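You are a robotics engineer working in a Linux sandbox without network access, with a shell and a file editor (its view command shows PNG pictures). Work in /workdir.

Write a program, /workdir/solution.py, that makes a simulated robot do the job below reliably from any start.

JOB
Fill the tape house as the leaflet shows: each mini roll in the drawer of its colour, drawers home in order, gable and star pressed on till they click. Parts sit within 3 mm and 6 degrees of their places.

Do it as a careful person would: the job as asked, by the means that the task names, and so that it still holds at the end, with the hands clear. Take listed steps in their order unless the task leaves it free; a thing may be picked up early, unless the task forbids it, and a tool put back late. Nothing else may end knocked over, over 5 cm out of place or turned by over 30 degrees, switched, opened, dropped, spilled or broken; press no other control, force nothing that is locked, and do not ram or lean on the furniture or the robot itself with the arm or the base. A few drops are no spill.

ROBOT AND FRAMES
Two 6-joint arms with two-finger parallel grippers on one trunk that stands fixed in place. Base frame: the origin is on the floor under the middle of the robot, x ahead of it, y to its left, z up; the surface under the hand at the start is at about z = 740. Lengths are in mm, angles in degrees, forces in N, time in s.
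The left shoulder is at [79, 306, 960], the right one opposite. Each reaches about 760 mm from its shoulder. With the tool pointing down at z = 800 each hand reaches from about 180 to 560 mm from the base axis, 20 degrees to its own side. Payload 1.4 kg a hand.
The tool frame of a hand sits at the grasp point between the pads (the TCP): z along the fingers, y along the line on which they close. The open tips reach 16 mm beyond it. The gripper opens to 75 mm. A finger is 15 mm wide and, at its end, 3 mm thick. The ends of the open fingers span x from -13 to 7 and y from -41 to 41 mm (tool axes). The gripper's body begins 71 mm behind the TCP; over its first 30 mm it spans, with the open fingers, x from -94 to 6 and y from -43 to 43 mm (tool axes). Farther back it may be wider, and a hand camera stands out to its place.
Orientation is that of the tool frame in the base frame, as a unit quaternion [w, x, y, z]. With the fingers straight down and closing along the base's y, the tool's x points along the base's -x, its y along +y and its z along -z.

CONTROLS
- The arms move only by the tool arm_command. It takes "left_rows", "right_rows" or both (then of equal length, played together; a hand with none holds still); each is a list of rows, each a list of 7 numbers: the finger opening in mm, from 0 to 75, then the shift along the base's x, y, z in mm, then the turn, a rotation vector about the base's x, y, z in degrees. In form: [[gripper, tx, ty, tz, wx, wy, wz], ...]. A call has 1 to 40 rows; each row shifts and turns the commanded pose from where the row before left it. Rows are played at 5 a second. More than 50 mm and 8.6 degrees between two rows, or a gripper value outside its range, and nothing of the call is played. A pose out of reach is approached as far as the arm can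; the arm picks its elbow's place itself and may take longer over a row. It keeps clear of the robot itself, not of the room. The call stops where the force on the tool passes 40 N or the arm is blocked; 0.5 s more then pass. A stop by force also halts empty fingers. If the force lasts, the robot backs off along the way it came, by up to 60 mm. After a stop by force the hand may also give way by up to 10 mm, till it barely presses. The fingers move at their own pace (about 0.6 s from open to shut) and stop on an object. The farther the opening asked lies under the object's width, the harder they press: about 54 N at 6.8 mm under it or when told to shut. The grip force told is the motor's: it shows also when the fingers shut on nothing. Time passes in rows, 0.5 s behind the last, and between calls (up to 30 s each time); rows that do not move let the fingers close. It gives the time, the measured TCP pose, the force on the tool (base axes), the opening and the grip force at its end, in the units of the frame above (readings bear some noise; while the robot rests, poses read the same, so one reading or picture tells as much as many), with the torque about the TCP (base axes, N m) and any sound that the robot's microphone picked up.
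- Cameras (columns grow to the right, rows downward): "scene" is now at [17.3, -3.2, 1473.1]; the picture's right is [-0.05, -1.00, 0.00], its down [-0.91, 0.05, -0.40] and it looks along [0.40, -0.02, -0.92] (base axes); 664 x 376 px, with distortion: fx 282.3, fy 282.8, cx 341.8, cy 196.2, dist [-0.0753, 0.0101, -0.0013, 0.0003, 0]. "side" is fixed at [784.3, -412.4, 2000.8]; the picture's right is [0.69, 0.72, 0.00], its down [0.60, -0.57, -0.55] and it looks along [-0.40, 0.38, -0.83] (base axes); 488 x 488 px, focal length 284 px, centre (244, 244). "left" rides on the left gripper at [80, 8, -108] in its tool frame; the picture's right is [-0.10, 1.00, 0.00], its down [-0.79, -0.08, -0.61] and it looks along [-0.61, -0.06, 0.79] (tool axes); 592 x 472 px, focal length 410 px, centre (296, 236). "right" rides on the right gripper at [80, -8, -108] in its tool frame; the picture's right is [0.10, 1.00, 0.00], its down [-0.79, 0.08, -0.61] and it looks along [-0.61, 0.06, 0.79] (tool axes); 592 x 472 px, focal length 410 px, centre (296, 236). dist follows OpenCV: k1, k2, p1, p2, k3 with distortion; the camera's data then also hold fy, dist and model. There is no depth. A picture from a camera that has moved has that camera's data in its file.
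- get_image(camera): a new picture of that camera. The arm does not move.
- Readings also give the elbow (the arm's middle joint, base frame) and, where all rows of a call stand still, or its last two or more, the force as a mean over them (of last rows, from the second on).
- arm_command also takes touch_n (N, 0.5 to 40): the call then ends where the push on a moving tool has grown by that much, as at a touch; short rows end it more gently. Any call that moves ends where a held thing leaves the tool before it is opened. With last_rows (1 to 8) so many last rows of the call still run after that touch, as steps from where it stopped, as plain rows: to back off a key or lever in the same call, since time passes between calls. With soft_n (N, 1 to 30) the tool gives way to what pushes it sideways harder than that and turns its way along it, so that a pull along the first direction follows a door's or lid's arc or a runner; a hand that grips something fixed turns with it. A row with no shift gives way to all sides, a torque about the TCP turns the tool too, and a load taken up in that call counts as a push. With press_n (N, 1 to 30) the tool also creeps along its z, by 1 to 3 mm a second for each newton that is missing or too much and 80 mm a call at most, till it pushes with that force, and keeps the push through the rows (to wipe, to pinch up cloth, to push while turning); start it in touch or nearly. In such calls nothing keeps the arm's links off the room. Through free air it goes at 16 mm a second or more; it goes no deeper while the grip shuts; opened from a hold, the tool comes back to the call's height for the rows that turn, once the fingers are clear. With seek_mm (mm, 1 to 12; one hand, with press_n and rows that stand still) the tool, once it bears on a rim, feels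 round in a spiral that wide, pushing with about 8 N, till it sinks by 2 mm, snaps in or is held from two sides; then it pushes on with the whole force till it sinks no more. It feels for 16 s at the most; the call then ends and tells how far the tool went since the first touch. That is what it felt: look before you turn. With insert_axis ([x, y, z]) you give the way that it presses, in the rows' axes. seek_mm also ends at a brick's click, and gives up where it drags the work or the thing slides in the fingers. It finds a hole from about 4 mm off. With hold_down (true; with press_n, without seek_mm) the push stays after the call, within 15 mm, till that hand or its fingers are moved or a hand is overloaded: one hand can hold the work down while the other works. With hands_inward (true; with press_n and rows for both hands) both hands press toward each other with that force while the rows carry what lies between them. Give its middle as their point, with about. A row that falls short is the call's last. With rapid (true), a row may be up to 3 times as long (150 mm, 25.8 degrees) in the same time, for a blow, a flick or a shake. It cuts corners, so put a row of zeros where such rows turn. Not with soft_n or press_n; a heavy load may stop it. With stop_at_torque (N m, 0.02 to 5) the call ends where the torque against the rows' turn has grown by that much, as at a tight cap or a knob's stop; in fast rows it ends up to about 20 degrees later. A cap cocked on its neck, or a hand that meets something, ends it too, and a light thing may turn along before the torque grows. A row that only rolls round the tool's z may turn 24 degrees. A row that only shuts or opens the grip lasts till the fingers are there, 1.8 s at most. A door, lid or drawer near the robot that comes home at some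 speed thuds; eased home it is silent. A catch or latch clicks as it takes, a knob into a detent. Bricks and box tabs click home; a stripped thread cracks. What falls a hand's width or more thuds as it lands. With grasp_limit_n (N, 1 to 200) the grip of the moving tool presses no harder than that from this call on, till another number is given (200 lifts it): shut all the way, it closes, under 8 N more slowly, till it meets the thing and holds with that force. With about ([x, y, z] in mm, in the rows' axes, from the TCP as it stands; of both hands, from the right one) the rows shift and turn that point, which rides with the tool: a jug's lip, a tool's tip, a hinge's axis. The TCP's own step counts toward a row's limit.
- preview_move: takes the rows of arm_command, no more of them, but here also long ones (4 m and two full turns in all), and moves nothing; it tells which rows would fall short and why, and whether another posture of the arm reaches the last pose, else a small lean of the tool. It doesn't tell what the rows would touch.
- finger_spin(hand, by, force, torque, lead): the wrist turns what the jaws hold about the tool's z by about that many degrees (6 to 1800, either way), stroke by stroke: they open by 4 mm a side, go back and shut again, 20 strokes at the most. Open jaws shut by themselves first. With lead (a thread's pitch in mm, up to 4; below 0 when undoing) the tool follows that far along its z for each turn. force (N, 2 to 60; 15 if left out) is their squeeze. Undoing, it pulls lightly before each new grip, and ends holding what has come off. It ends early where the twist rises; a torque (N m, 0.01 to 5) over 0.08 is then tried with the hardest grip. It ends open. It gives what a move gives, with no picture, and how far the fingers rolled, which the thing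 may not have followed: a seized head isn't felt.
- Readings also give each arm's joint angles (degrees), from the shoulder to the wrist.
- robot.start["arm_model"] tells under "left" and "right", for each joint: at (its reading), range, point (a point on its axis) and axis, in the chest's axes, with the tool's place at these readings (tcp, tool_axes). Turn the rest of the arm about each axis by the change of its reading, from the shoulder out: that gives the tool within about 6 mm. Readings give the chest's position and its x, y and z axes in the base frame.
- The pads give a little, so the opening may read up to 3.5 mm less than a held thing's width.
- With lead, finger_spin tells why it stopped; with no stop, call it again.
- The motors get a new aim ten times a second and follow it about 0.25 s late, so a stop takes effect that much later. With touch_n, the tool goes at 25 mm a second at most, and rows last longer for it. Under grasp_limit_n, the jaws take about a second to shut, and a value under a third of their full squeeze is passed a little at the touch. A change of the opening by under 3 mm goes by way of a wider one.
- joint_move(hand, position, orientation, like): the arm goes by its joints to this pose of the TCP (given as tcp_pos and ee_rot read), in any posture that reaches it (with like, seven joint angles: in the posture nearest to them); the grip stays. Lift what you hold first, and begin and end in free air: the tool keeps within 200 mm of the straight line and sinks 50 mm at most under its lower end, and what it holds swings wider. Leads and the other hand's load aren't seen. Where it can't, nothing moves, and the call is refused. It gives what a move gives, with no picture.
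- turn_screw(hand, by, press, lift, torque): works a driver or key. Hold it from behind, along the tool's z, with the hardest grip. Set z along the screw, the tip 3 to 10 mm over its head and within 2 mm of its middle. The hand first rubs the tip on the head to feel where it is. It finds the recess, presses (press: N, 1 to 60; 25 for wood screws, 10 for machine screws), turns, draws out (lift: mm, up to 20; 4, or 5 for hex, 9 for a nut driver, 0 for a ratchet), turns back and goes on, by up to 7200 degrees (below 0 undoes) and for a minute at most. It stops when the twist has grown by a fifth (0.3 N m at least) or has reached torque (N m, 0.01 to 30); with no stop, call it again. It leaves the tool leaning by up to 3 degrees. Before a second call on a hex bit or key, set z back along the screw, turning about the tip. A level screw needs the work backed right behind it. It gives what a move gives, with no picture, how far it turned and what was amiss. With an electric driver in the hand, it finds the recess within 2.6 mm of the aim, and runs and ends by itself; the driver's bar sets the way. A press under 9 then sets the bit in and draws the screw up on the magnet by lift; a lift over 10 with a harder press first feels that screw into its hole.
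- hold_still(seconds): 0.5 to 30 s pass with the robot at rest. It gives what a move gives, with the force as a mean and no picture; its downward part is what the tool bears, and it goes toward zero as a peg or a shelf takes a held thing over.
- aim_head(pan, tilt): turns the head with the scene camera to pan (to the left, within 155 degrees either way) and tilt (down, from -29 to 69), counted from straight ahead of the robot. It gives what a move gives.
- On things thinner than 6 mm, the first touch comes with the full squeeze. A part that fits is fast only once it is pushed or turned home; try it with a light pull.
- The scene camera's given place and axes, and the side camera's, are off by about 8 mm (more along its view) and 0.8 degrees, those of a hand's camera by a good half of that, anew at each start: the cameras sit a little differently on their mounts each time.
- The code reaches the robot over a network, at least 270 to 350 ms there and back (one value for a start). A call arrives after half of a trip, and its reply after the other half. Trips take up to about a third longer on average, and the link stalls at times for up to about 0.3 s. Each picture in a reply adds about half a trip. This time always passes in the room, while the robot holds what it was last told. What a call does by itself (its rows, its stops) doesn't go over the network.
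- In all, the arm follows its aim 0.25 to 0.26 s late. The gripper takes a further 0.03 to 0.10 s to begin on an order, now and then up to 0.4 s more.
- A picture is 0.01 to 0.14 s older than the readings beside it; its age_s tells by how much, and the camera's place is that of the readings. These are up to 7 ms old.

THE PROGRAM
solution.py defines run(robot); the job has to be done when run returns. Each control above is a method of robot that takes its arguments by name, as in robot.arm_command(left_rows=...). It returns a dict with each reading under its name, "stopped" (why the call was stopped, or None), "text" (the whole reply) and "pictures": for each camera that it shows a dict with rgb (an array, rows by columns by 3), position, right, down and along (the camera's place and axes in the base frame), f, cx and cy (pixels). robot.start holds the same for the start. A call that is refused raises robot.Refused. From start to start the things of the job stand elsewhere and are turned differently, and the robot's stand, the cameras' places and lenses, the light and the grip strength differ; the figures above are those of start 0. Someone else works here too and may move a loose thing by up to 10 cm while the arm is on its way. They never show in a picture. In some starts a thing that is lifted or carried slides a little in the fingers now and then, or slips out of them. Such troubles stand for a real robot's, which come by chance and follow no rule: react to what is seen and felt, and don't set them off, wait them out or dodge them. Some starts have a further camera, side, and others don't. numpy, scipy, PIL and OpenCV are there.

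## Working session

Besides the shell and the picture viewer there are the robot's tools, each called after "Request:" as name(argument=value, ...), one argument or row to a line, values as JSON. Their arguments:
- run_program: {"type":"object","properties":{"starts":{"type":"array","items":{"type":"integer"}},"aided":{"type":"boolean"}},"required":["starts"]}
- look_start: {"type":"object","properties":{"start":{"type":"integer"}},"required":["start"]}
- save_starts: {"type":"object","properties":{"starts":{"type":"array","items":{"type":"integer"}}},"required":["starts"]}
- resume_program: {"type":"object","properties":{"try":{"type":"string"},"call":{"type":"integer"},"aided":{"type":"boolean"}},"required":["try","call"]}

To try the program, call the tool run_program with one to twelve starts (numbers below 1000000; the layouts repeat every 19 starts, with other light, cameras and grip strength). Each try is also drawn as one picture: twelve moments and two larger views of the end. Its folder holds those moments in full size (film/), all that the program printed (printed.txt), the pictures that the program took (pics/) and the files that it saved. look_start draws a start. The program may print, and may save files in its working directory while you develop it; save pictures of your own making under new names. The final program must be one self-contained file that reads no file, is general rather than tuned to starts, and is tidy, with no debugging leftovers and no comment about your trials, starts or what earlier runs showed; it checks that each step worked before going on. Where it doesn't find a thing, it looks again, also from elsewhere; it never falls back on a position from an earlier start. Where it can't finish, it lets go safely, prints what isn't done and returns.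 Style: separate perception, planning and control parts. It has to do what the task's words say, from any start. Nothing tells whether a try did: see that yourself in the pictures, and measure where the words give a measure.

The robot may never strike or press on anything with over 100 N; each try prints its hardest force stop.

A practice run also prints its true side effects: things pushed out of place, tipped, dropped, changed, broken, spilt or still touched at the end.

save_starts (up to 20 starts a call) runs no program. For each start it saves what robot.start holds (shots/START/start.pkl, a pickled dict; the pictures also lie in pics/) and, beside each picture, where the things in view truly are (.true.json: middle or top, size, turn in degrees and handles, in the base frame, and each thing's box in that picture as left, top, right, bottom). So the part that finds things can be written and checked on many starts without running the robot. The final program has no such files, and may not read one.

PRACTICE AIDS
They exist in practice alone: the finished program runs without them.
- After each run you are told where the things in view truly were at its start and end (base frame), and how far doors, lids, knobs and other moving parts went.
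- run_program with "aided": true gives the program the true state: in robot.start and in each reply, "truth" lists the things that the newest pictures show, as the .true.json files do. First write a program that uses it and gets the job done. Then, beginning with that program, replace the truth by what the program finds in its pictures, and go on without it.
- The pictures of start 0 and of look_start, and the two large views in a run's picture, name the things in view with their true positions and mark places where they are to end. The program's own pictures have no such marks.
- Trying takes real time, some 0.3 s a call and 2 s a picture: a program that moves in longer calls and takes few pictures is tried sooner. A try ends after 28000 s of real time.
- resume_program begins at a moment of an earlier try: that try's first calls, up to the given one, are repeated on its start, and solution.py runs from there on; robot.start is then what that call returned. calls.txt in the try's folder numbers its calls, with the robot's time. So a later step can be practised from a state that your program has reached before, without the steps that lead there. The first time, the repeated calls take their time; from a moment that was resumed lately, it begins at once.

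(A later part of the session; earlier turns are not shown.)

View /workdir/v/a.png

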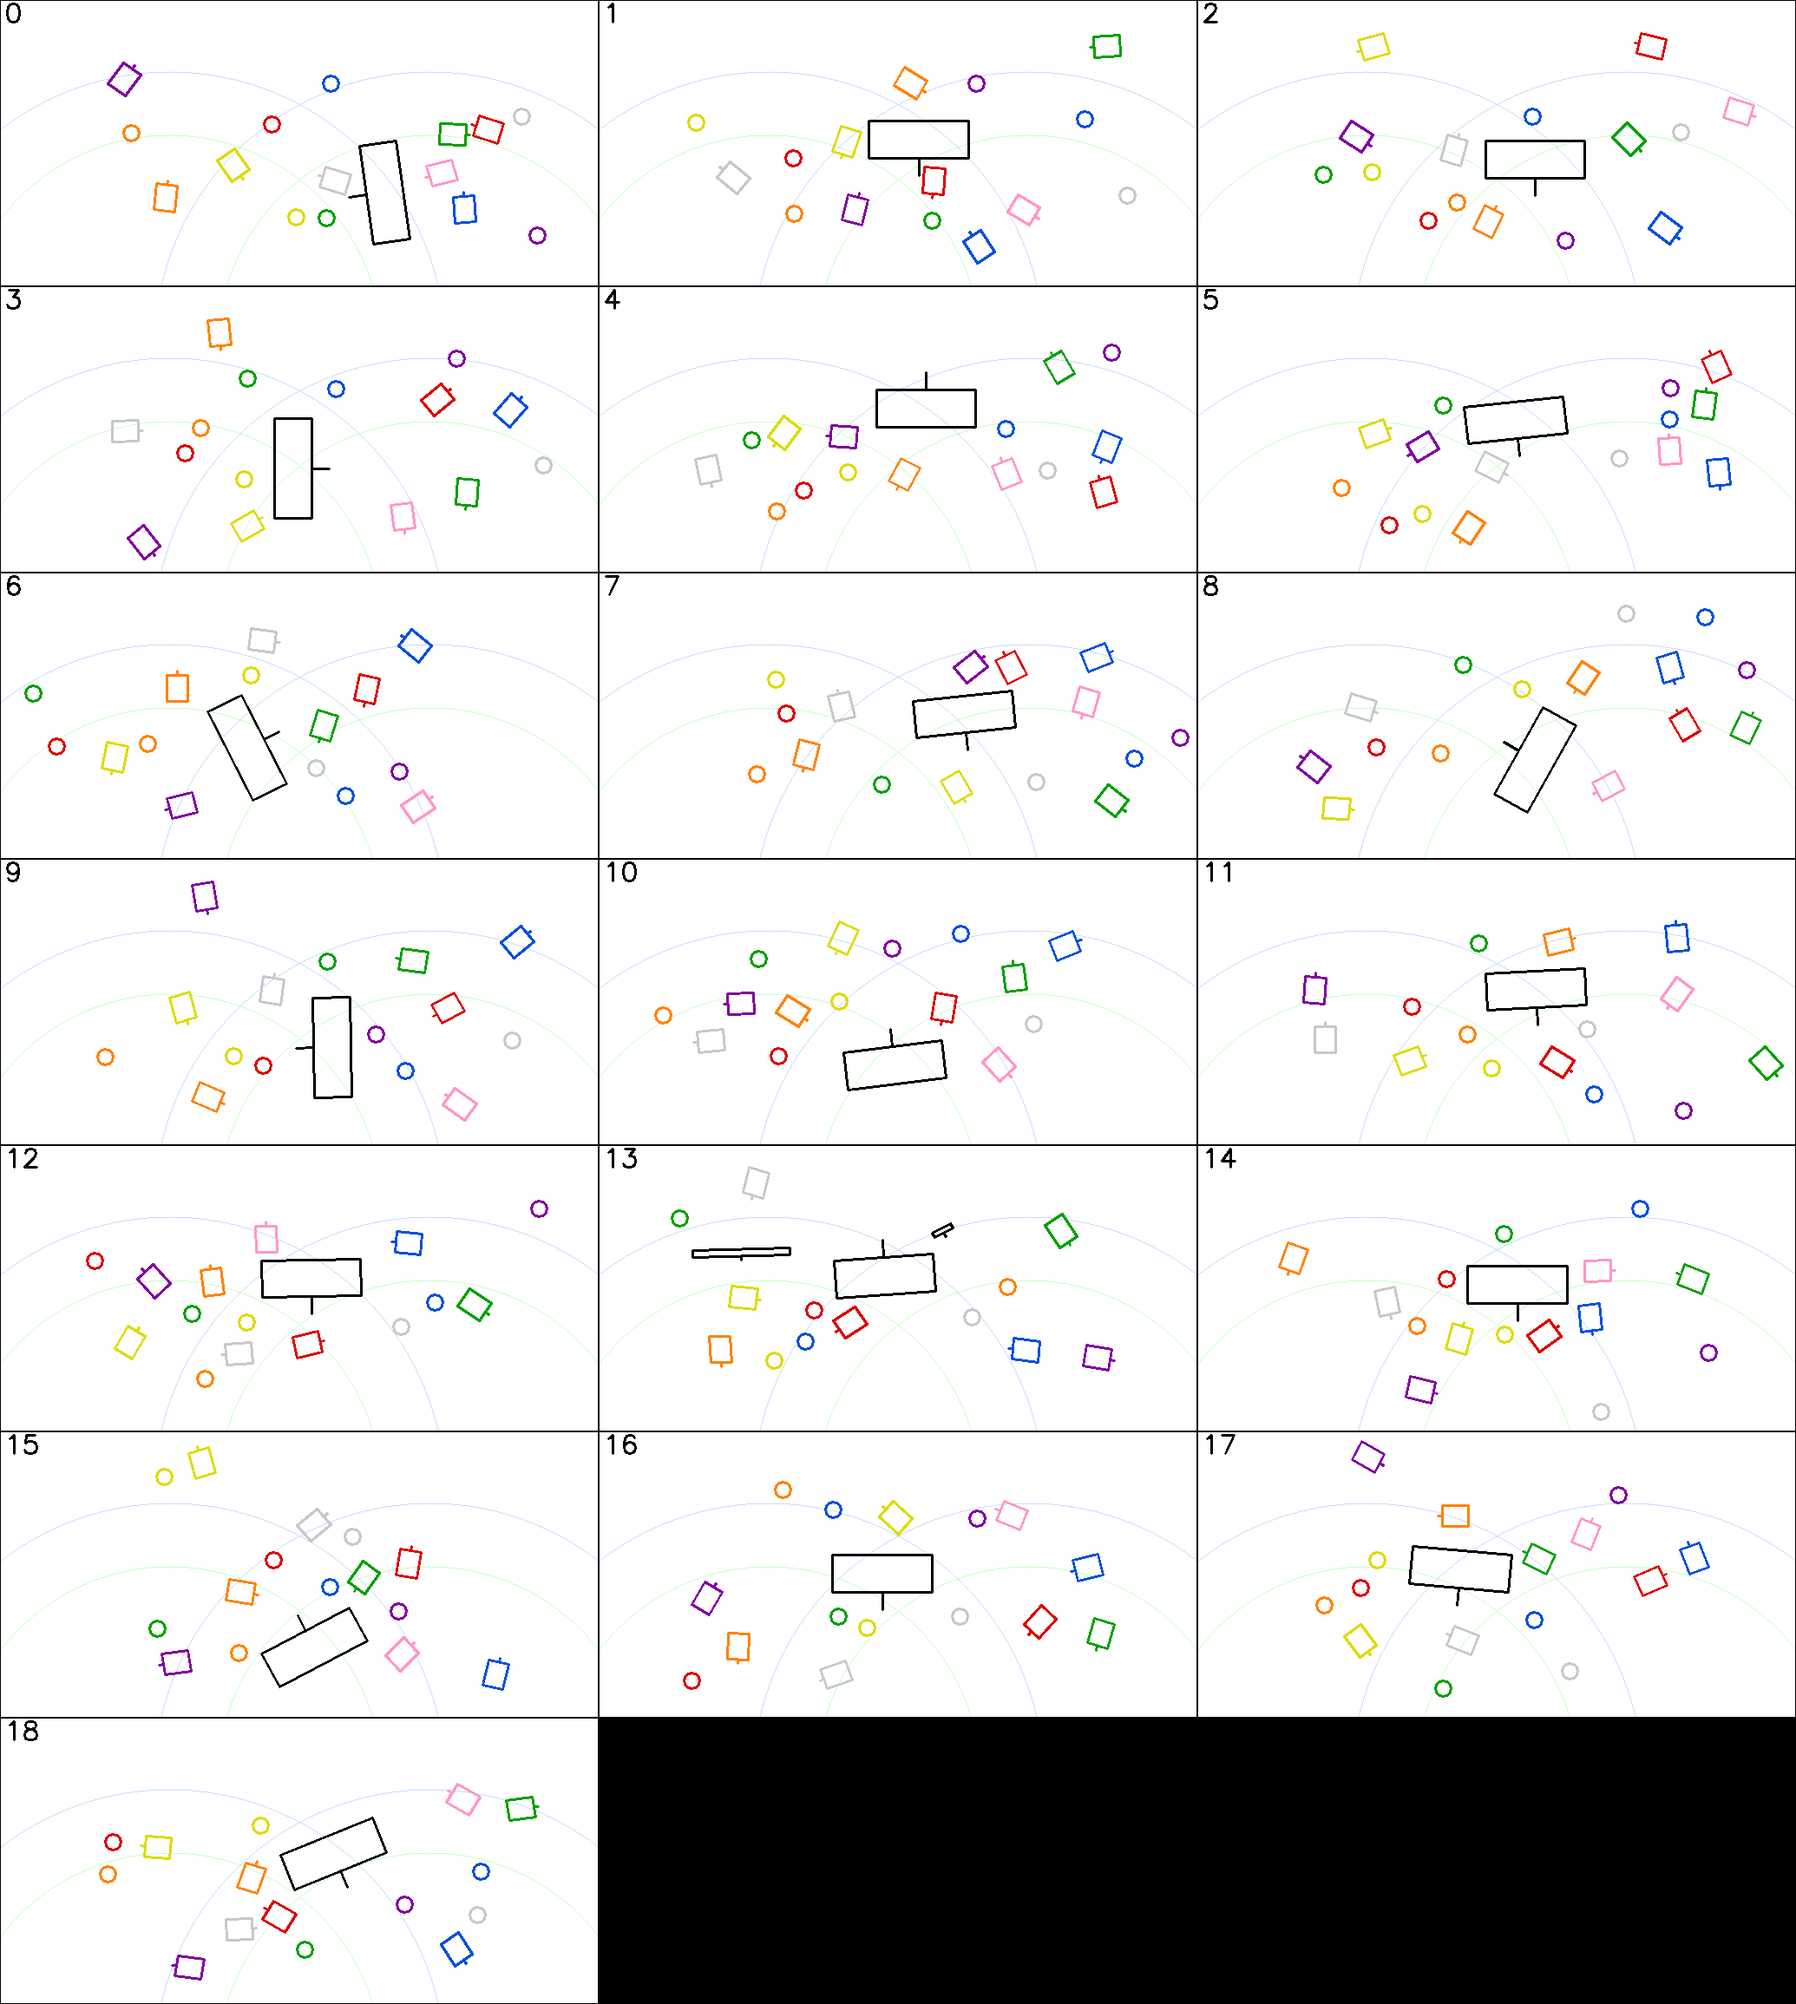

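```bash
cd /workdir; python3 - <<'EOF'
import json,glob
for f in glob.glob('shots/13/pics/*.true.json'):
    for t in json.load(open(f))['things']:
        if 'drawer' not in t['name'] and 'roll' not in t['name']: print(f[-20:],t)
EOF
cat > dev/e4.py <<'EOF'
def correct(x,h):
    r=x.look(h);p=Picture(r['pictures'][h]);p.truth=x.r.start['truth']
    m=np.zeros((472,592),np.uint8);tl=pose(*x.pose(h))
    for S in finger(1,x.g[h])+finger(-1,x.g[h])+[box((-60,8),(-60,60),(-61,-100))]:
        cv2.fillConvexPoly(m,cv2.convexHull(p.pixels(carry(inverse(p.told)@tl,S)).astype(np.int32)),1)
    p.free[cv2.dilate(m,np.ones((31,31)))>0]=0
    c=camfit(p,p.told)
    if c is None: print('nofit');return np.eye(4)
    print('fit',c[1],round(c[2],2),to_step(inverse(tl)@c[0]@inverse(p.told)@tl))
    return p.told@inverse(c[0])
def tgo(x,h,K,p,R,**k):
    T=K@pose(p,R);return x.go(h,T[:3,3],T[:3,:3],**k)
def run(robot):
    x=X(robot);T=robot.start['truth'];H=[t for t in T if 'house' in t['name']][0];P=tpose(H)
    G=[t for t in T if 'gable' in t['name']]
    try:
      if not G:
        h='left';c=carry(P,(24.5,0,94));yaw=wrap(yaw_of(P)+90+40,180)-40;R=tool(yaw,0)
        jgo(x,h,c+[0,0,90],R,g=75,still=1);K=correct(x,h)
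        tgo(x,h,K,c+[0,0,30],R,still=1);tgo(x,h,K,c+[0,0,-2],R,still=1);x.look(h)
        tgo(x,h,K,c+[0,0,-2],R,g=0,still=3);tgo(x,h,K,c+[0,0,50],R,still=3);x.look(h)
        R2=tool(yaw+60,0);tgo(x,h,K,c+[-70,0,50],R2,still=2);x.look(h)
        r=tgo(x,h,K,c+[-70,0,-8],R2,step=5,touch_n=6);print(r['text'])
        tgo(x,h,K,c+[-70,0,-8],R2,g=75,still=3);tgo(x,h,K,c+[-70,0,80],R2,still=3)
      else:
        h='left';g=np.array(G[0]['centre']);R=tool(0,25)
        jgo(x,h,[g[0]-40,g[1]-110,880],R,g=0,still=1);K=correct(x,h)
        tgo(x,h,K,[g[0]-10,g[1]-150,800],R,still=1);tgo(x,h,K,[g[0]-10,g[1]-150,763],R,still=1);x.look(h)
        r=tgo(x,h,K,[g[0]-10,g[1]-100,763],R,step=5,touch_n=12);print(r['text']);x.look(h)
        tgo(x,h,K,[g[0]-10,g[1]-100,763],R,still=2)
        tgo(x,h,K,[g[0]-10,g[1]-120,870],R,still=1);x.look(h)
      h='right';R=tool(20,35);p=np.array([380.,-300,900]);jgo(x,h,p,R,g=0,still=1)
      for ax in range(3):
        for sg in(1,-1):
          for k in range(6):
            p=p+sg*np.eye(3)[ax]*[1,1,1,2,2,4][k];x.go(h,p,R,quiet=True)
    finally: x.save()
EOF
cat > dev/mkx.sh <<'EOF'
cd /workdir; (cat dev/src/00_head.py dev/src/10_geometry.py dev/trk0.py dev/shp0.py; sed -n '3,$p' dev/lib0.py; sed -n '2,/^if __name__/p' dev/a3.py | head -n -1; cat dev/x_base.py dev/$1) > solution.py
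EOF
sh dev/mkx.sh e4.py; python3 -c "import solution"
```

```text
s/000_side.true.json {'name': 'plywood house', 'centre': [558.0, 30.0, 787.0], 'size': [229.0, 86.0, 94.0], 'yaw': 94.0, 'tilt': 0, 'foot_top_z': [740.0, 834.0], 'box': [102, 155, 137, 182]}
s/000_side.true.json {'name': 'gable', 'centre': [612.0, 361.0, 786.0], 'size': [225.0, 16.0, 79.0], 'yaw': -88.0, 'tilt': 0, 'foot_top_z': [747.0, 826.0], 'box': [61, 175, 89, 194]}
s/000_side.true.json {'name': 'star', 'centre': [663.0, -103.0, 782.0], 'size': [46.0, 12.0, 66.0], 'yaw': -63.0, 'tilt': 0, 'foot_top_z': [748.0, 815.0]}
/000_scene.true.json {'name': 'plywood house', 'centre': [558.0, 30.0, 787.0], 'size': [229.0, 86.0, 94.0], 'yaw': 94.0, 'tilt': 0, 'foot_top_z': [740.0, 834.0], 'box': [186, 80, 215, 105]}
/000_scene.true.json {'name': 'gable', 'centre': [612.0, 361.0, 786.0], 'size': [225.0, 16.0, 79.0], 'yaw': -88.0, 'tilt': 0, 'foot_top_z': [747.0, 826.0], 'box': [150, 103, 175, 119]}
/000_scene.true.json {'name': 'star', 'centre': [663.0, -103.0, 782.0], 'size': [46.0, 12.0, 66.0], 'yaw': -63.0, 'tilt': 0, 'foot_top_z': [748.0, 815.0]}
/000_right.true.json {'name': 'plywood house', 'centre': [558.0, 30.0, 787.0], 'size': [229.0, 86.0, 94.0], 'yaw': 94.0, 'tilt': 0, 'foot_top_z': [740.0, 834.0], 'box': [579, 288, 592, 322]}
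/000_right.true.json {'name': 'gable', 'centre': [612.0, 361.0, 786.0], 'size': [225.0, 16.0, 79.0], 'yaw': -88.0, 'tilt': 0, 'foot_top_z': [747.0, 826.0]}
/000_right.true.json {'name': 'star', 'centre': [663.0, -103.0, 782.0], 'size': [46.0, 12.0, 66.0], 'yaw': -63.0, 'tilt': 0, 'foot_top_z': [748.0, 815.0], 'box': [544, 339, 582, 376]}
s/000_left.true.json {'name': 'plywood house', 'centre': [558.0, 30.0, 787.0], 'size': [229.0, 86.0, 94.0], 'yaw': 94.0, 'tilt': 0, 'foot_top_z': [740.0, 834.0], 'box': [0, 267, 58, 374]}
s/000_left.true.json {'name': 'gable', 'centre': [612.0, 361.0, 786.0], 'size': [225.0, 16.0, 79.0], 'yaw': -88.0, 'tilt': 0, 'foot_top_z': [747.0, 826.0], 'box': [200, 309, 294, 367]}
s/000_left.true.json {'name': 'star', 'centre': [663.0, -103.0, 782.0], 'size': [46.0, 12.0, 66.0], 'yaw': -63.0, 'tilt': 0, 'foot_top_z': [748.0, 815.0]}
```

Request:
run_program(
  starts=[10,13],
  aided=true,
)

```text
start 10: the program ran to its end; ended at 65 s after 49 calls; force stops 1, the hardest at 40 N; side effects: none; picture: runs/006_start10/film.png
truly, at the start (base frame, mm): plywood house middle [384.0, 7.0, 787.0], turned 97.0 degrees; little drawer middle [517.0, -106.0, 753.0], turned -99.0 degrees; mini roll middle [406.0, 275.0, 747.0], turned 115.0 degrees; little drawer middle [440.0, 431.0, 753.0], turned -175.0 degrees; mini roll middle [479.0, -313.0, 747.0], turned 139.0 degrees; little drawer middle [585.0, -269.0, 753.0], turned 97.0 degrees; mini roll middle [629.0, 322.0, 747.0], turned -79.0 degrees; little drawer middle [677.0, 126.0, 753.0], turned -115.0 degrees; mini roll middle [532.0, 135.0, 747.0], turned 154.0 degrees; little drawer middle [659.0, -385.0, 753.0], turned 22.0 degrees; mini roll middle [688.0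, -145.0, 747.0], turned -11.0 degrees; little drawer middle [509.0, 242.0, 753.0], turned -33.0 degrees; mini roll middle [499.0, 542.0, 747.0], turned 149.0 degrees; little drawer middle [526.0, 362.0, 753.0], turned -179.0 degrees; mini roll middle [653.0, 14.0, 747.0], turned 146.0 degrees; little drawer middle [386.0, -233.0, 753.0], turned -47.0 degrees
truly, at the end (base frame, mm): plywood house middle [397.0, 9.0, 787.0], turned 95.0 degrees; little drawer middle [517.0, -106.0, 753.0], turned -99.0 degrees; mini roll middle [406.0, 275.0, 747.0], turned 115.0 degrees; little drawer middle [440.0, 431.0, 753.0], turned -175.0 degrees; mini roll middle [479.0, -313.0, 747.0], turned 139.0 degrees; little drawer middle [585.0, -269.0, 753.0], turned 97.0 degrees; mini roll middle [629.0, 322.0, 747.0], turned -79.0 degrees; little drawer middle [677.0, 126.0, 753.0], turned -115.0 degrees; mini roll middle [532.0, 135.0, 747.0], turned 154.0 degrees; little drawer middle [659.0, -385.0, 753.0], turned 22.0 degrees; mini roll middle [688.0, -145.0, 747.0], turned -11.0 degrees; little drawer middle [509.0, 242.0, 753.0], turned -33.0 degrees; mini roll middle [499.0, 542.0, 747.0], turned 149.0 degrees; little drawer middle [526.0, 362.0, 753.0], turned -179.0 degrees; mini roll middle [653.0, 14.0, 747.0], turned 146.0 degrees; little drawer middle [386.0, -233.0, 753.0], turned -47.0 degrees
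unreach left [398.4   8.8 924. ] [ 44.3  53.5  39.5  87.   90.  -38.7]
fit 5 0.56 [ 0.9  0.6 -7.6  0.6  0.3 -2.1]
go left [382.2   4.3 851.7] err [ 0.5 -2.3  3. ] [-0.9 -0.1  0.6] F [-2.8, 3.2, -0.1] w 74.9 None [] t 6.0 4.3s
go left [382.3   4.6 819.7] err [ 1.4 -1.6 29.2] [ 0.3 -1.7  0.2] F [1.0, -2.8, 12.4] w 75.0 None [] t 7.5 2.3s
go left [382.3   4.6 819.7] err [ 0.6 -3.4 33.5] [-0.5 -1.9  0.2] F [-0.4, -0.9, 0.2] w 0.0 stopped in row 1 (left hand): the force on the tool passed its limit at 40 N (the readings are from after the stop); the commanded pose is now the measured one [] t 9.6 1.8s
go left [382.1   4.1 871.7] err [ 0.6 -2.3 21.4] [ 0.1 -1.3  0.2] F [0.6, -1.4, -1.3] w 0.0 None [] t 11.4 1.7s
go left [312.1   6.6 871.3] err [ 1.  -4.6 26.2] [ 1.8 -0.9  0. ] F [3.4, -2.9, 0.0] w 0.0 None [] t 15.5 2.7s
go left [312.4   7.3 813.4] err [ 2.4 -6.7 40. ] [ 0.6 -2.   0.1] F [-0.9, 0.0, 1.3] w 0.0 None [] t 19.4 2.9s
t: 19.4
left_tcp_pos: [314.8, 0.6, 853.4]
left_ee_rot: [0.017, 0.216, 0.976, 0.015]
left_ft_force: [-0.9, 0.0, 1.3]
left_wrist_torque: [0.01, 0.01, -0.01]
left_gripper_width: 0.0
left_grip_force: 0.1
left_joint angles: [48.1, 39.6, 0.0, 79.9, 59.9, 92.5, 23.2]
left_elbow: [187.8, 159.8, 1162.8]
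right_tcp_pos: [279.1, -434.7, 1007.2]
right_ee_rot: [-0.005, 0.001, 1.0, -0.003]
right_ft_force: [0.2, -0.3, -0.1]
right_wrist_torque: [-0.01, -0.01, 0.0]
right_gripper_width: 75.2
right_grip_force: 0.0
right_joint angles: [-26.8, 5.6, 0.0, 92.6, 82.1, 90.6, -26.7]
right_elbow: [102.0, -322.4, 1225.1]
left joints allow a turn about the tool's z of: [140.0, -90.0]
chest position: [-0.1, -0.1, 959.9]
chest axes: [[1.0, 0.0, 0.0], [0.0, 1.0, 0.0], [0.0, 0.0, 1.0]]
stops so far: 1, the hardest at 40 N
go left [312.4   7.3 813.4] err [ 1.9 -5.6 36.4] [ 0.7 -1.8  0.3] F [1.1, -1.2, 0.9] w 74.9 None [] t 21.5 2.8s
go left [311.9   6.3 901.3] err [ 0.2 -1.8 23.4] [ 1.8 -0.9  0. ] F [-0.8, 0.8, -2.0] w 74.9 None [] t 23.6 1.7s

start 13: the program ran to its end; ended at 57 s after 47 calls; force stops 0; side effects: none; picture: runs/006_start13/film.png
truly, at the start (base frame, mm): plywood house middle [558.0, 30.0, 787.0], turned 94.0 degrees; little drawer middle [451.0, 110.0, 753.0], turned -146.0 degrees; mini roll middle [480.0, 193.0, 747.0], turned 93.0 degrees; little drawer middle [773.0, 327.0, 753.0], turned -105.0 degrees; mini roll middle [463.0, -171.0, 747.0], turned -48.0 degrees; little drawer middle [662.0, -376.0, 753.0], turned -57.0 degrees; mini roll middle [691.0, 503.0, 747.0], turned -166.0 degrees; little drawer middle [508.0, 356.0, 753.0], turned -7.0 degrees; mini roll middle [363.0, 285.0, 747.0], turned 17.0 degrees; little drawer middle [387.0, -295.0, 753.0], turned 174.0 degrees; mini roll middle [407.0, 213.0, 747.0], turned 119.0 degrees; little drawer middle [389.0, 409.0, 753.0], turned -88.0 degrees; mini roll middle [533.0, -253.0, 747.0], turned -98.0 degrees; little drawer middle [370.0, -460.0, 753.0], turned -9.0 degrees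; gable middle [612.0, 361.0, 786.0], turned -88.0 degrees; star middle [663.0, -103.0, 782.0], turned -63.0 degrees
truly, at the end (base frame, mm): plywood house middle [558.0, 30.0, 787.0], turned 94.0 degrees; little drawer middle [451.0, 110.0, 753.0], turned -146.0 degrees; little drawer middle [773.0, 327.0, 753.0], turned -105.0 degrees; mini roll middle [463.0, -171.0, 747.0], turned -48.0 degrees; little drawer middle [662.0, -376.0, 753.0], turned -57.0 degrees; mini roll middle [691.0, 503.0, 747.0], turned -166.0 degrees; little drawer middle [508.0, 356.0, 753.0], turned -7.0 degrees; mini roll middle [363.0, 285.0, 747.0], turned 17.0 degrees; little drawer middle [387.0, -295.0, 753.0], turned 174.0 degrees; mini roll middle [620.0, -217.0, 747.0], turned 170.0 degrees; little drawer middle [389.0, 409.0, 753.0], turned -88.0 degrees; mini roll middle [533.0, -253.0, 747.0], turned -98.0 degrees; little drawer middle [370.0, -460.0, 753.0], turned -9.0 degrees; mini roll middle [432.0, -104.0, 747.0], turned -141.0 degrees; gable middle [612.0, 376.0, 786.0], turned -88.0 degrees; star middle [663.0, -103.0, 782.0], turned -63.0 degrees
nofit
go left [602. 211. 800.] err [-4.5  1.1  3.4] [-0.2  0.3 -0. ] F [-4.7, 1.0, 0.4] w 0.0 None [] t 5.9 2.0s
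go left [602. 211. 763.] err [3.6 0.  9.7] [-0.5 -1.   0.1] F [0.6, 1.8, 1.3] w 0.0 None [] t 7.4 2.1s
go left [602. 261. 763.] err [  2.4 -10.6   0.9] [-1.3 -0.5 -0.3] F [4.8, -2.3, -0.1] w 0.0 None [] t 10.8 3.2s
t: 10.8
left_tcp_pos: [604.4, 250.4, 763.9]
left_ee_rot: [0.221, 0.0, 0.975, -0.012]
left_ft_force: [4.8, -2.3, -0.1]
left_wrist_torque: [0.0, 0.05, 0.0]
left_gripper_width: 0.0
left_grip_force: 40.5
left_joint angles: [5.0, 59.9, 0.0, 65.5, 29.1, 90.8, 4.8]
left_elbow: [305.9, 279.8, 1094.0]
right_tcp_pos: [279.9, -444.5, 984.5]
right_ee_rot: [-0.001, 0.003, 1.0, -0.007]
right_ft_force: [0.1, -0.2, 0.4]
right_wrist_torque: [-0.02, 0.01, 0.0]
right_gripper_width: 75.4
right_grip_force: 0.0
right_joint angles: [-28.3, 6.0, 0.0, 97.2, 76.5, 90.7, -27.9]
right_elbow: [101.8, -321.8, 1220.5]
left joints allow a turn about the tool's z of: [120.0, -110.0]
chest position: [-0.1, -0.0, 960.1]
chest axes: [[1.0, 0.0, 0.0], [0.0, 1.0, 0.0], [0.0, 0.0, 1.0]]
go left [602. 261. 763.] err [  2.4 -10.4   1. ] [-1.3 -0.5 -0.3] F [5.4, -2.9, -0.7] w 0.0 None [] t 12.8 3.1s
go left [602. 241. 870.] err [ -4.4   2.5 -12.3] [ 0.   1.3 -0.1] F [-1.7, 2.0, -2.6] w 0.0 None [] t 14.7 2.3s
```

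```bash
cd /workdir; cat > dev/b1.py <<'EOF'
exec(open('dev/x_base.py').read())
import sys
np.set_printoptions(precision=2,suppress=True,linewidth=200)
L=pickle.load(open('runs/006_start13/log.pkl','rb'))
for k,d,a in L:
    if k=='go' and a['h']=='right':
        qc=ik('right',a['p'],a['R']);q=np.delete(d['right_joint angles'],2)
        qm=ik('right',np.array(d['right_tcp_pos']),quat(d['right_ee_rot']))
        print(a['p'],np.array(d['right_tcp_pos'])-a['p'],'q-qc',q-qc,'t',d['t'],d['right_ft_force'])
print(q,qm,d['right_tcp_pos'],d['right_ee_rot'])
EOF
python3 dev/b1.py
```

```text
[ 380. -300.  900.] [ 1.6 -2.  -1.4] q-qc [-0.01  0.84 -0.76  0.44  0.7  -0.12] t 17.5 [2.6, -1.5, 0.6]
[ 381. -300.  900.] [ 0.6 -2.1 -1.4] q-qc [-0.02  0.62 -0.55  0.47  0.69 -0.14] t 18.6 [1.7, -0.2, 0.4]
[ 382. -300.  900.] [-0.4 -1.8 -1.4] q-qc [ 0.06  0.39 -0.35  0.5   0.68 -0.05] t 19.7 [1.6, -0.3, -0.7]
[ 383. -300.  900.] [-1.4 -1.8 -1.3] q-qc [ 0.04  0.16 -0.15  0.52  0.68 -0.06] t 20.7 [-1.1, -1.0, -0.1]
[ 385. -300.  900.] [-3.3 -1.8 -1.2] q-qc [ 0.01 -0.29  0.25  0.58  0.66 -0.09] t 21.8 [-2.6, -1.4, 0.6]
[ 387. -300.  900.] [-4.6 -1.6 -2.7] q-qc [-0.02 -0.23  0.46  0.62  0.64 -0.12] t 22.8 [-3.0, -0.3, 0.0]
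[ 391. -300.  900.] [-5.2 -1.  -1.9] q-qc [ 0.02 -0.43  0.48  0.81  0.61 -0.07] t 23.9 [-3.0, -0.7, -0.6]
[ 390. -300.  900.] [-4.1 -1.  -1.8] q-qc [ 0.03 -0.2   0.27  0.69  0.62 -0.06] t 25.0 [-2.5, -0.3, 0.2]
[ 389. -300.  900.] [-3.1 -0.9 -1.9] q-qc [ 0.15  0.02  0.07  0.67  0.62 -0.05] t 26.1 [-0.6, -0.7, 0.2]
[ 388. -300.  900.] [-2.1 -0.9 -1.9] q-qc [ 0.06  0.24 -0.14  0.65  0.63 -0.03] t 27.2 [-0.3, 0.3, -0.7]
[ 386. -300.  900.] [-0.1 -1.  -1.9] q-qc [ 0.1   0.59 -0.44  0.6   0.65 -0.01] t 28.3 [3.3, -0.3, -0.4]
[ 384. -300.  900.] [ 1.  -0.9 -1.6] q-qc [ 0.13  0.84 -0.55  0.45  0.67  0.02] t 29.5 [3.8, -1.0, 0.8]
[ 380. -300.  900.] [ 2.1 -1.4  0.1] q-qc [ 0.09  0.64 -0.66  0.24  0.7   0.08] t 30.5 [2.7, -0.5, -0.3]
[ 380. -299.  900.] [ 1.5 -1.9 -0.8] q-qc [-0.02  0.67 -0.58  0.29  0.59 -0.11] t 31.6 [2.4, -0.7, 0.5]
[ 380. -298.  900.] [ 1.5 -2.5 -0.6] q-qc [-0.14  0.59 -0.61  0.34  0.47 -0.2 ] t 32.7 [2.5, -1.6, -0.5]
[ 380. -297.  900.] [ 1.4 -2.4 -0.2] q-qc [-0.15  0.61 -0.64  0.38  0.35 -0.28] t 33.8 [3.1, -1.7, -0.3]
[ 380. -295.  900.] [ 1.3 -1.9  0.4] q-qc [-0.19  0.46 -0.59  0.38  0.12 -0.26] t 35.0 [4.5, -0.7, 1.2]
[ 380. -293.  900.] [-0.5 -1.4 -1.1] q-qc [-0.32  0.3  -0.14  0.37 -0.11 -0.33] t 36.0 [2.7, -2.2, 0.5]
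[ 380. -289.  900.] [-0.6 -1.5 -0.7] q-qc [-0.39  0.27 -0.33  0.56 -0.38 -0.47] t 37.1 [2.3, -1.0, 1.1]
[ 380. -290.  900.] [-0.7 -0.7 -0.9] q-qc [-0.27  0.25 -0.21  0.41 -0.27 -0.29] t 38.1 [2.8, 0.2, 0.8]
[ 380. -291.  900.] [-0.7  0.  -0.9] q-qc [-0.05  0.23 -0.19  0.47 -0.15 -0.1 ] t 39.2 [2.2, -0.6, 0.7]
[ 380. -292.  900.] [-0.7  0.5 -0.7] q-qc [ 0.06  0.22 -0.17  0.42 -0.03  0.08] t 40.3 [2.9, -0.2, 0.7]
[ 380. -294.  900.] [-0.7  0.7 -0.8] q-qc [ 0.2   0.18 -0.12  0.33  0.2   0.26] t 41.4 [-0.4, -0.9, -0.2]
[ 380. -296.  900.] [-1.   1.6 -1.1] q-qc [ 0.43  0.14 -0.07  0.23  0.44  0.53] t 42.5 [1.0, 1.7, 0.2]
[ 380. -300.  900.] [-0.7  0.7 -0.9] q-qc [0.39 0.04 0.04 0.04 0.6  0.48] t 43.5 [0.3, 0.5, 0.7]
[ 380. -300.  901.] [-0.7  0.7 -1.8] q-qc [ 0.39  0.14  0.21 -0.22  0.6   0.48] t 44.6 [0.4, 0.5, -0.9]
[ 380. -300.  902.] [-0.8  0.6 -2.8] q-qc [ 0.29  0.23  0.37 -0.48  0.5   0.48] t 45.7 [-1.8, 0.5, -1.6]
[ 380. -300.  903.] [-1.3  0.6 -3.7] q-qc [ 0.29  0.23  0.53 -0.53  0.5   0.38] t 46.8 [0.6, 0.8, -1.2]
[ 380. -300.  905.] [-2.4  0.4 -5.7] q-qc [ 0.29  0.41  0.76 -0.65  0.5   0.38] t 47.9 [-0.3, 1.0, -2.1]
[ 380. -300.  907.] [-2.6  0.7 -6.5] q-qc [ 0.29  0.49  0.89 -0.76  0.5   0.38] t 48.9 [-0.1, -0.1, -3.0]
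[ 380. -300.  911.] [-2.   0.4 -5.1] q-qc [ 0.29  0.34  0.76 -0.67  0.5   0.38] t 50.2 [-0.5, 0.3, -2.0]
[ 380. -300.  910.] [-2.   0.3 -4.1] q-qc [ 0.29  0.25  0.59 -0.42  0.5   0.38] t 51.3 [1.0, 1.0, -1.7]
[ 380. -300.  909.] [-1.9  0.3 -3. ] q-qc [ 0.19  0.17  0.42 -0.17  0.5   0.38] t 52.4 [0.5, 1.1, -1.7]
[ 380. -300.  908.] [-1.8  0.2 -2.1] q-qc [0.19 0.08 0.26 0.09 0.5  0.38] t 53.4 [1.1, -0.1, -0.4]
[ 380. -300.  906.] [-0.6  0.   0.2] q-qc [ 0.19 -0.1  -0.08  0.3   0.5   0.38] t 54.5 [0.6, 1.0, 0.9]
[ 380. -300.  904.] [0.2 0.1 1.8] q-qc [ 0.19 -0.28 -0.21  0.31  0.5   0.38] t 55.6 [0.8, 0.3, 2.5]
[ 380. -300.  900.] [0.5 0.1 3.5] q-qc [ 0.19 -0.56 -0.26  0.34  0.5   0.38] t 56.6 [1.6, 0.8, 1.6]
[ -4.2  -6.4 132.4  21.   76.8 -20. ] [ -4.16  -6.32 132.31  21.13  76.78 -20.06] [380.5, -299.9, 903.5] [0.298, -0.164, 0.939, 0.049]
```

```bash
cd /workdir; cat > dev/b2.py <<'EOF'
exec(open('dev/a10.py').read().split("D=pickle")[0])
exec(open('dev/x_base.py').read())
np.set_printoptions(precision=2,suppress=True,linewidth=200)
ALL=[]
for run in sorted(glob.glob('runs/00[345]_*')):
    L=pickle.load(open(run+'/log.pkl','rb'))
    for h in('left','right'):
        rows=[];prev=None
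        for k,d,a in L:
            if k=='go' and a['h']==h: p,R=a['p'],a['R']
            elif k=='go2' and h in a['T']: p,R=a['T'][h]
            else: continue
            if d['stopped'] or 'out of reach' in d['text']: break
            qc=ik(h,np.array(p,float),R);q=ik(h,np.array(d[h+'_tcp_pos']),quat(d[h+'_ee_rot']))
            if qc is None or q is None: break
            if prev is not None:
                back=ik(h,p+(prev[1]-p)*.1,Ro.from_rotvec(Ro.from_matrix(prev[2]@R.T).as_rotvec()*.1).as_matrix()@R)
                dq=(qc-prev[0]) if '005' in run or back is None else (qc-back)*10
                rows.append((q-qc,dq,grav(q)))
            prev=(qc,np.array(p,float),R)
        if len(rows)<12: continue
        E,D,G=map(np.array,zip(*rows));o=[]
        for j in range(6):
            m=abs(D[:,j])>3;A=np.c_[np.ones(m.sum()),-np.sign(D[m,j])];c=np.linalg.lstsq(A,E[m,j],rcond=None)[0];o.append('%5.2f %4.2f (%.2f)'%(*c,np.std(E[m,j]-A@c)))
        print(run[5:],h[0],len(rows),' | '.join(o));ALL.append((E,D,G))
E,D,G=(np.vstack(x) for x in zip(*ALL))
for j in range(6):
    m=abs(D[:,j])>3;s=-np.sign(D[m,j]);A=np.c_[np.ones(m.sum()),G[m,j],s,s*abs(G[m,j])];c=np.linalg.lstsq(A,E[m,j],rcond=None)[0];print(j,c,np.std(E[m,j]-A@c).round(2),G[:,j].min().round(1),G[:,j].max().round(1))
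EOF
python3 dev/b2.py
```

```text
005_start10 l 19 -0.11 0.24 (0.13) | -0.09 0.78 (0.31) |  0.29 0.82 (0.45) | -0.12 0.60 (0.36) | -0.03 0.50 (0.15) | -0.12 0.35 (0.20)
005_start10 r 19 -0.01 0.24 (0.15) | -0.01 0.88 (0.31) |  0.14 0.58 (0.53) |  0.01 0.51 (0.40) | -0.00 0.48 (0.13) | -0.03 0.48 (0.19)
005_start2 l 19  0.02 0.22 (0.07) |  0.04 0.84 (0.23) |  0.23 0.64 (0.53) | -0.21 0.41 (0.37) |  0.00 0.41 (0.16) | -0.05 0.44 (0.10)
005_start2 r 19  0.12 0.21 (0.19) | -0.07 0.87 (0.36) |  0.02 0.78 (0.72) | -0.01 0.49 (0.44) |  0.11 0.58 (0.18) |  0.13 0.45 (0.15)
005_start3 l 19  0.06 0.23 (0.09) |  0.03 0.77 (0.21) |  0.10 0.57 (0.23) |  0.01 0.41 (0.23) | -0.00 0.48 (0.14) | -0.04 0.47 (0.14)
005_start3 r 19 -0.07 0.22 (0.10) |  0.22 0.80 (0.25) | -0.35 0.42 (0.73) |  0.34 0.46 (0.46) | -0.10 0.54 (0.16) | -0.15 0.46 (0.17)
0 [-0.    0.    0.23  0.  ] 0.15 0.0 0.0
1 [-0.14  0.02  0.23  0.07] 0.28 3.9 12.3
2 [ 1.26 -0.22  0.68 -0.01] 0.61 4.7 5.6
3 [-0.05  0.05  0.45  0.07] 0.42 -0.1 0.9
4 [-0.01  0.1   0.45  0.42] 0.17 -0.3 0.3
5 [-0.04  0.    0.44 -0.  ] 0.19 -0.0 0.0
```

```bash
cd /workdir
python3 - <<'EOF'
exec(open('dev/lib0.py').read())
P=load('runs/005_start2')+load('runs/004_start3')
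print([(i,p.hand[0],round(p.w)) for i,p in enumerate(P)])
sel=[[p for p in P if p.w>70 and p.hand=='left'][1],[p for p in P if p.w>70 and p.hand=='right'][-1]]
tile([cv2.resize(p.rgb[::-1,::-1,::-1],None,fx=1.5,fy=1.5,interpolation=cv2.INTER_CUBIC) for p in sel],2)
EOF
```

```text
[(0, 'l', 45), (1, 'l', 20), (2, 'l', 20), (3, 'l', 0), (4, 'l', 46), (5, 'l', 20), (6, 'l', 0), (7, 'l', 0), (8, 'l', 45), (9, 'l', 0), (10, 'l', 45), (11, 'l', 0), (12, 'l', 20), (13, 'l', 20), (14, 'l', 45), (15, 'l', 75), (16, 'l', 0), (17, 'l', 45), (18, 'l', 0), (19, 'r', 0), (20, 'r', 0), (21, 'r', 20), (22, 'r', 0), (23, 'r', 0), (24, 'r', 20), (25, 'r', 0), (26, 'r', 0), (27, 'r', 20), (28, 'r', 0), (29, 'r', 20), (30, 'r', 0), (31, 'r', 0), (32, 'r', 0), (33, 'r', 0), (34, 'r', 20), (35, 'r', 20), (36, 'r', 0), (37, 'r', 45), (38, 'l', 0), (39, 'r', 0), (40, 'l', 0), (41, 'r', 0), (42, 'l', 0), (43, 'r', 0), (44, 'l', 30), (45, 'r', 30), (46, 'l', 50), (47, 'r', 50), (48, 'l', 75), (49, 'r', 75), (50, 'l', 0), (51, 'r', 0), (52, 'l', 0), (53, 'r', 0), (54, 'l', 0), (55, 'r', 0), (56, 'l', 0), (57, 'r', 0)]
```

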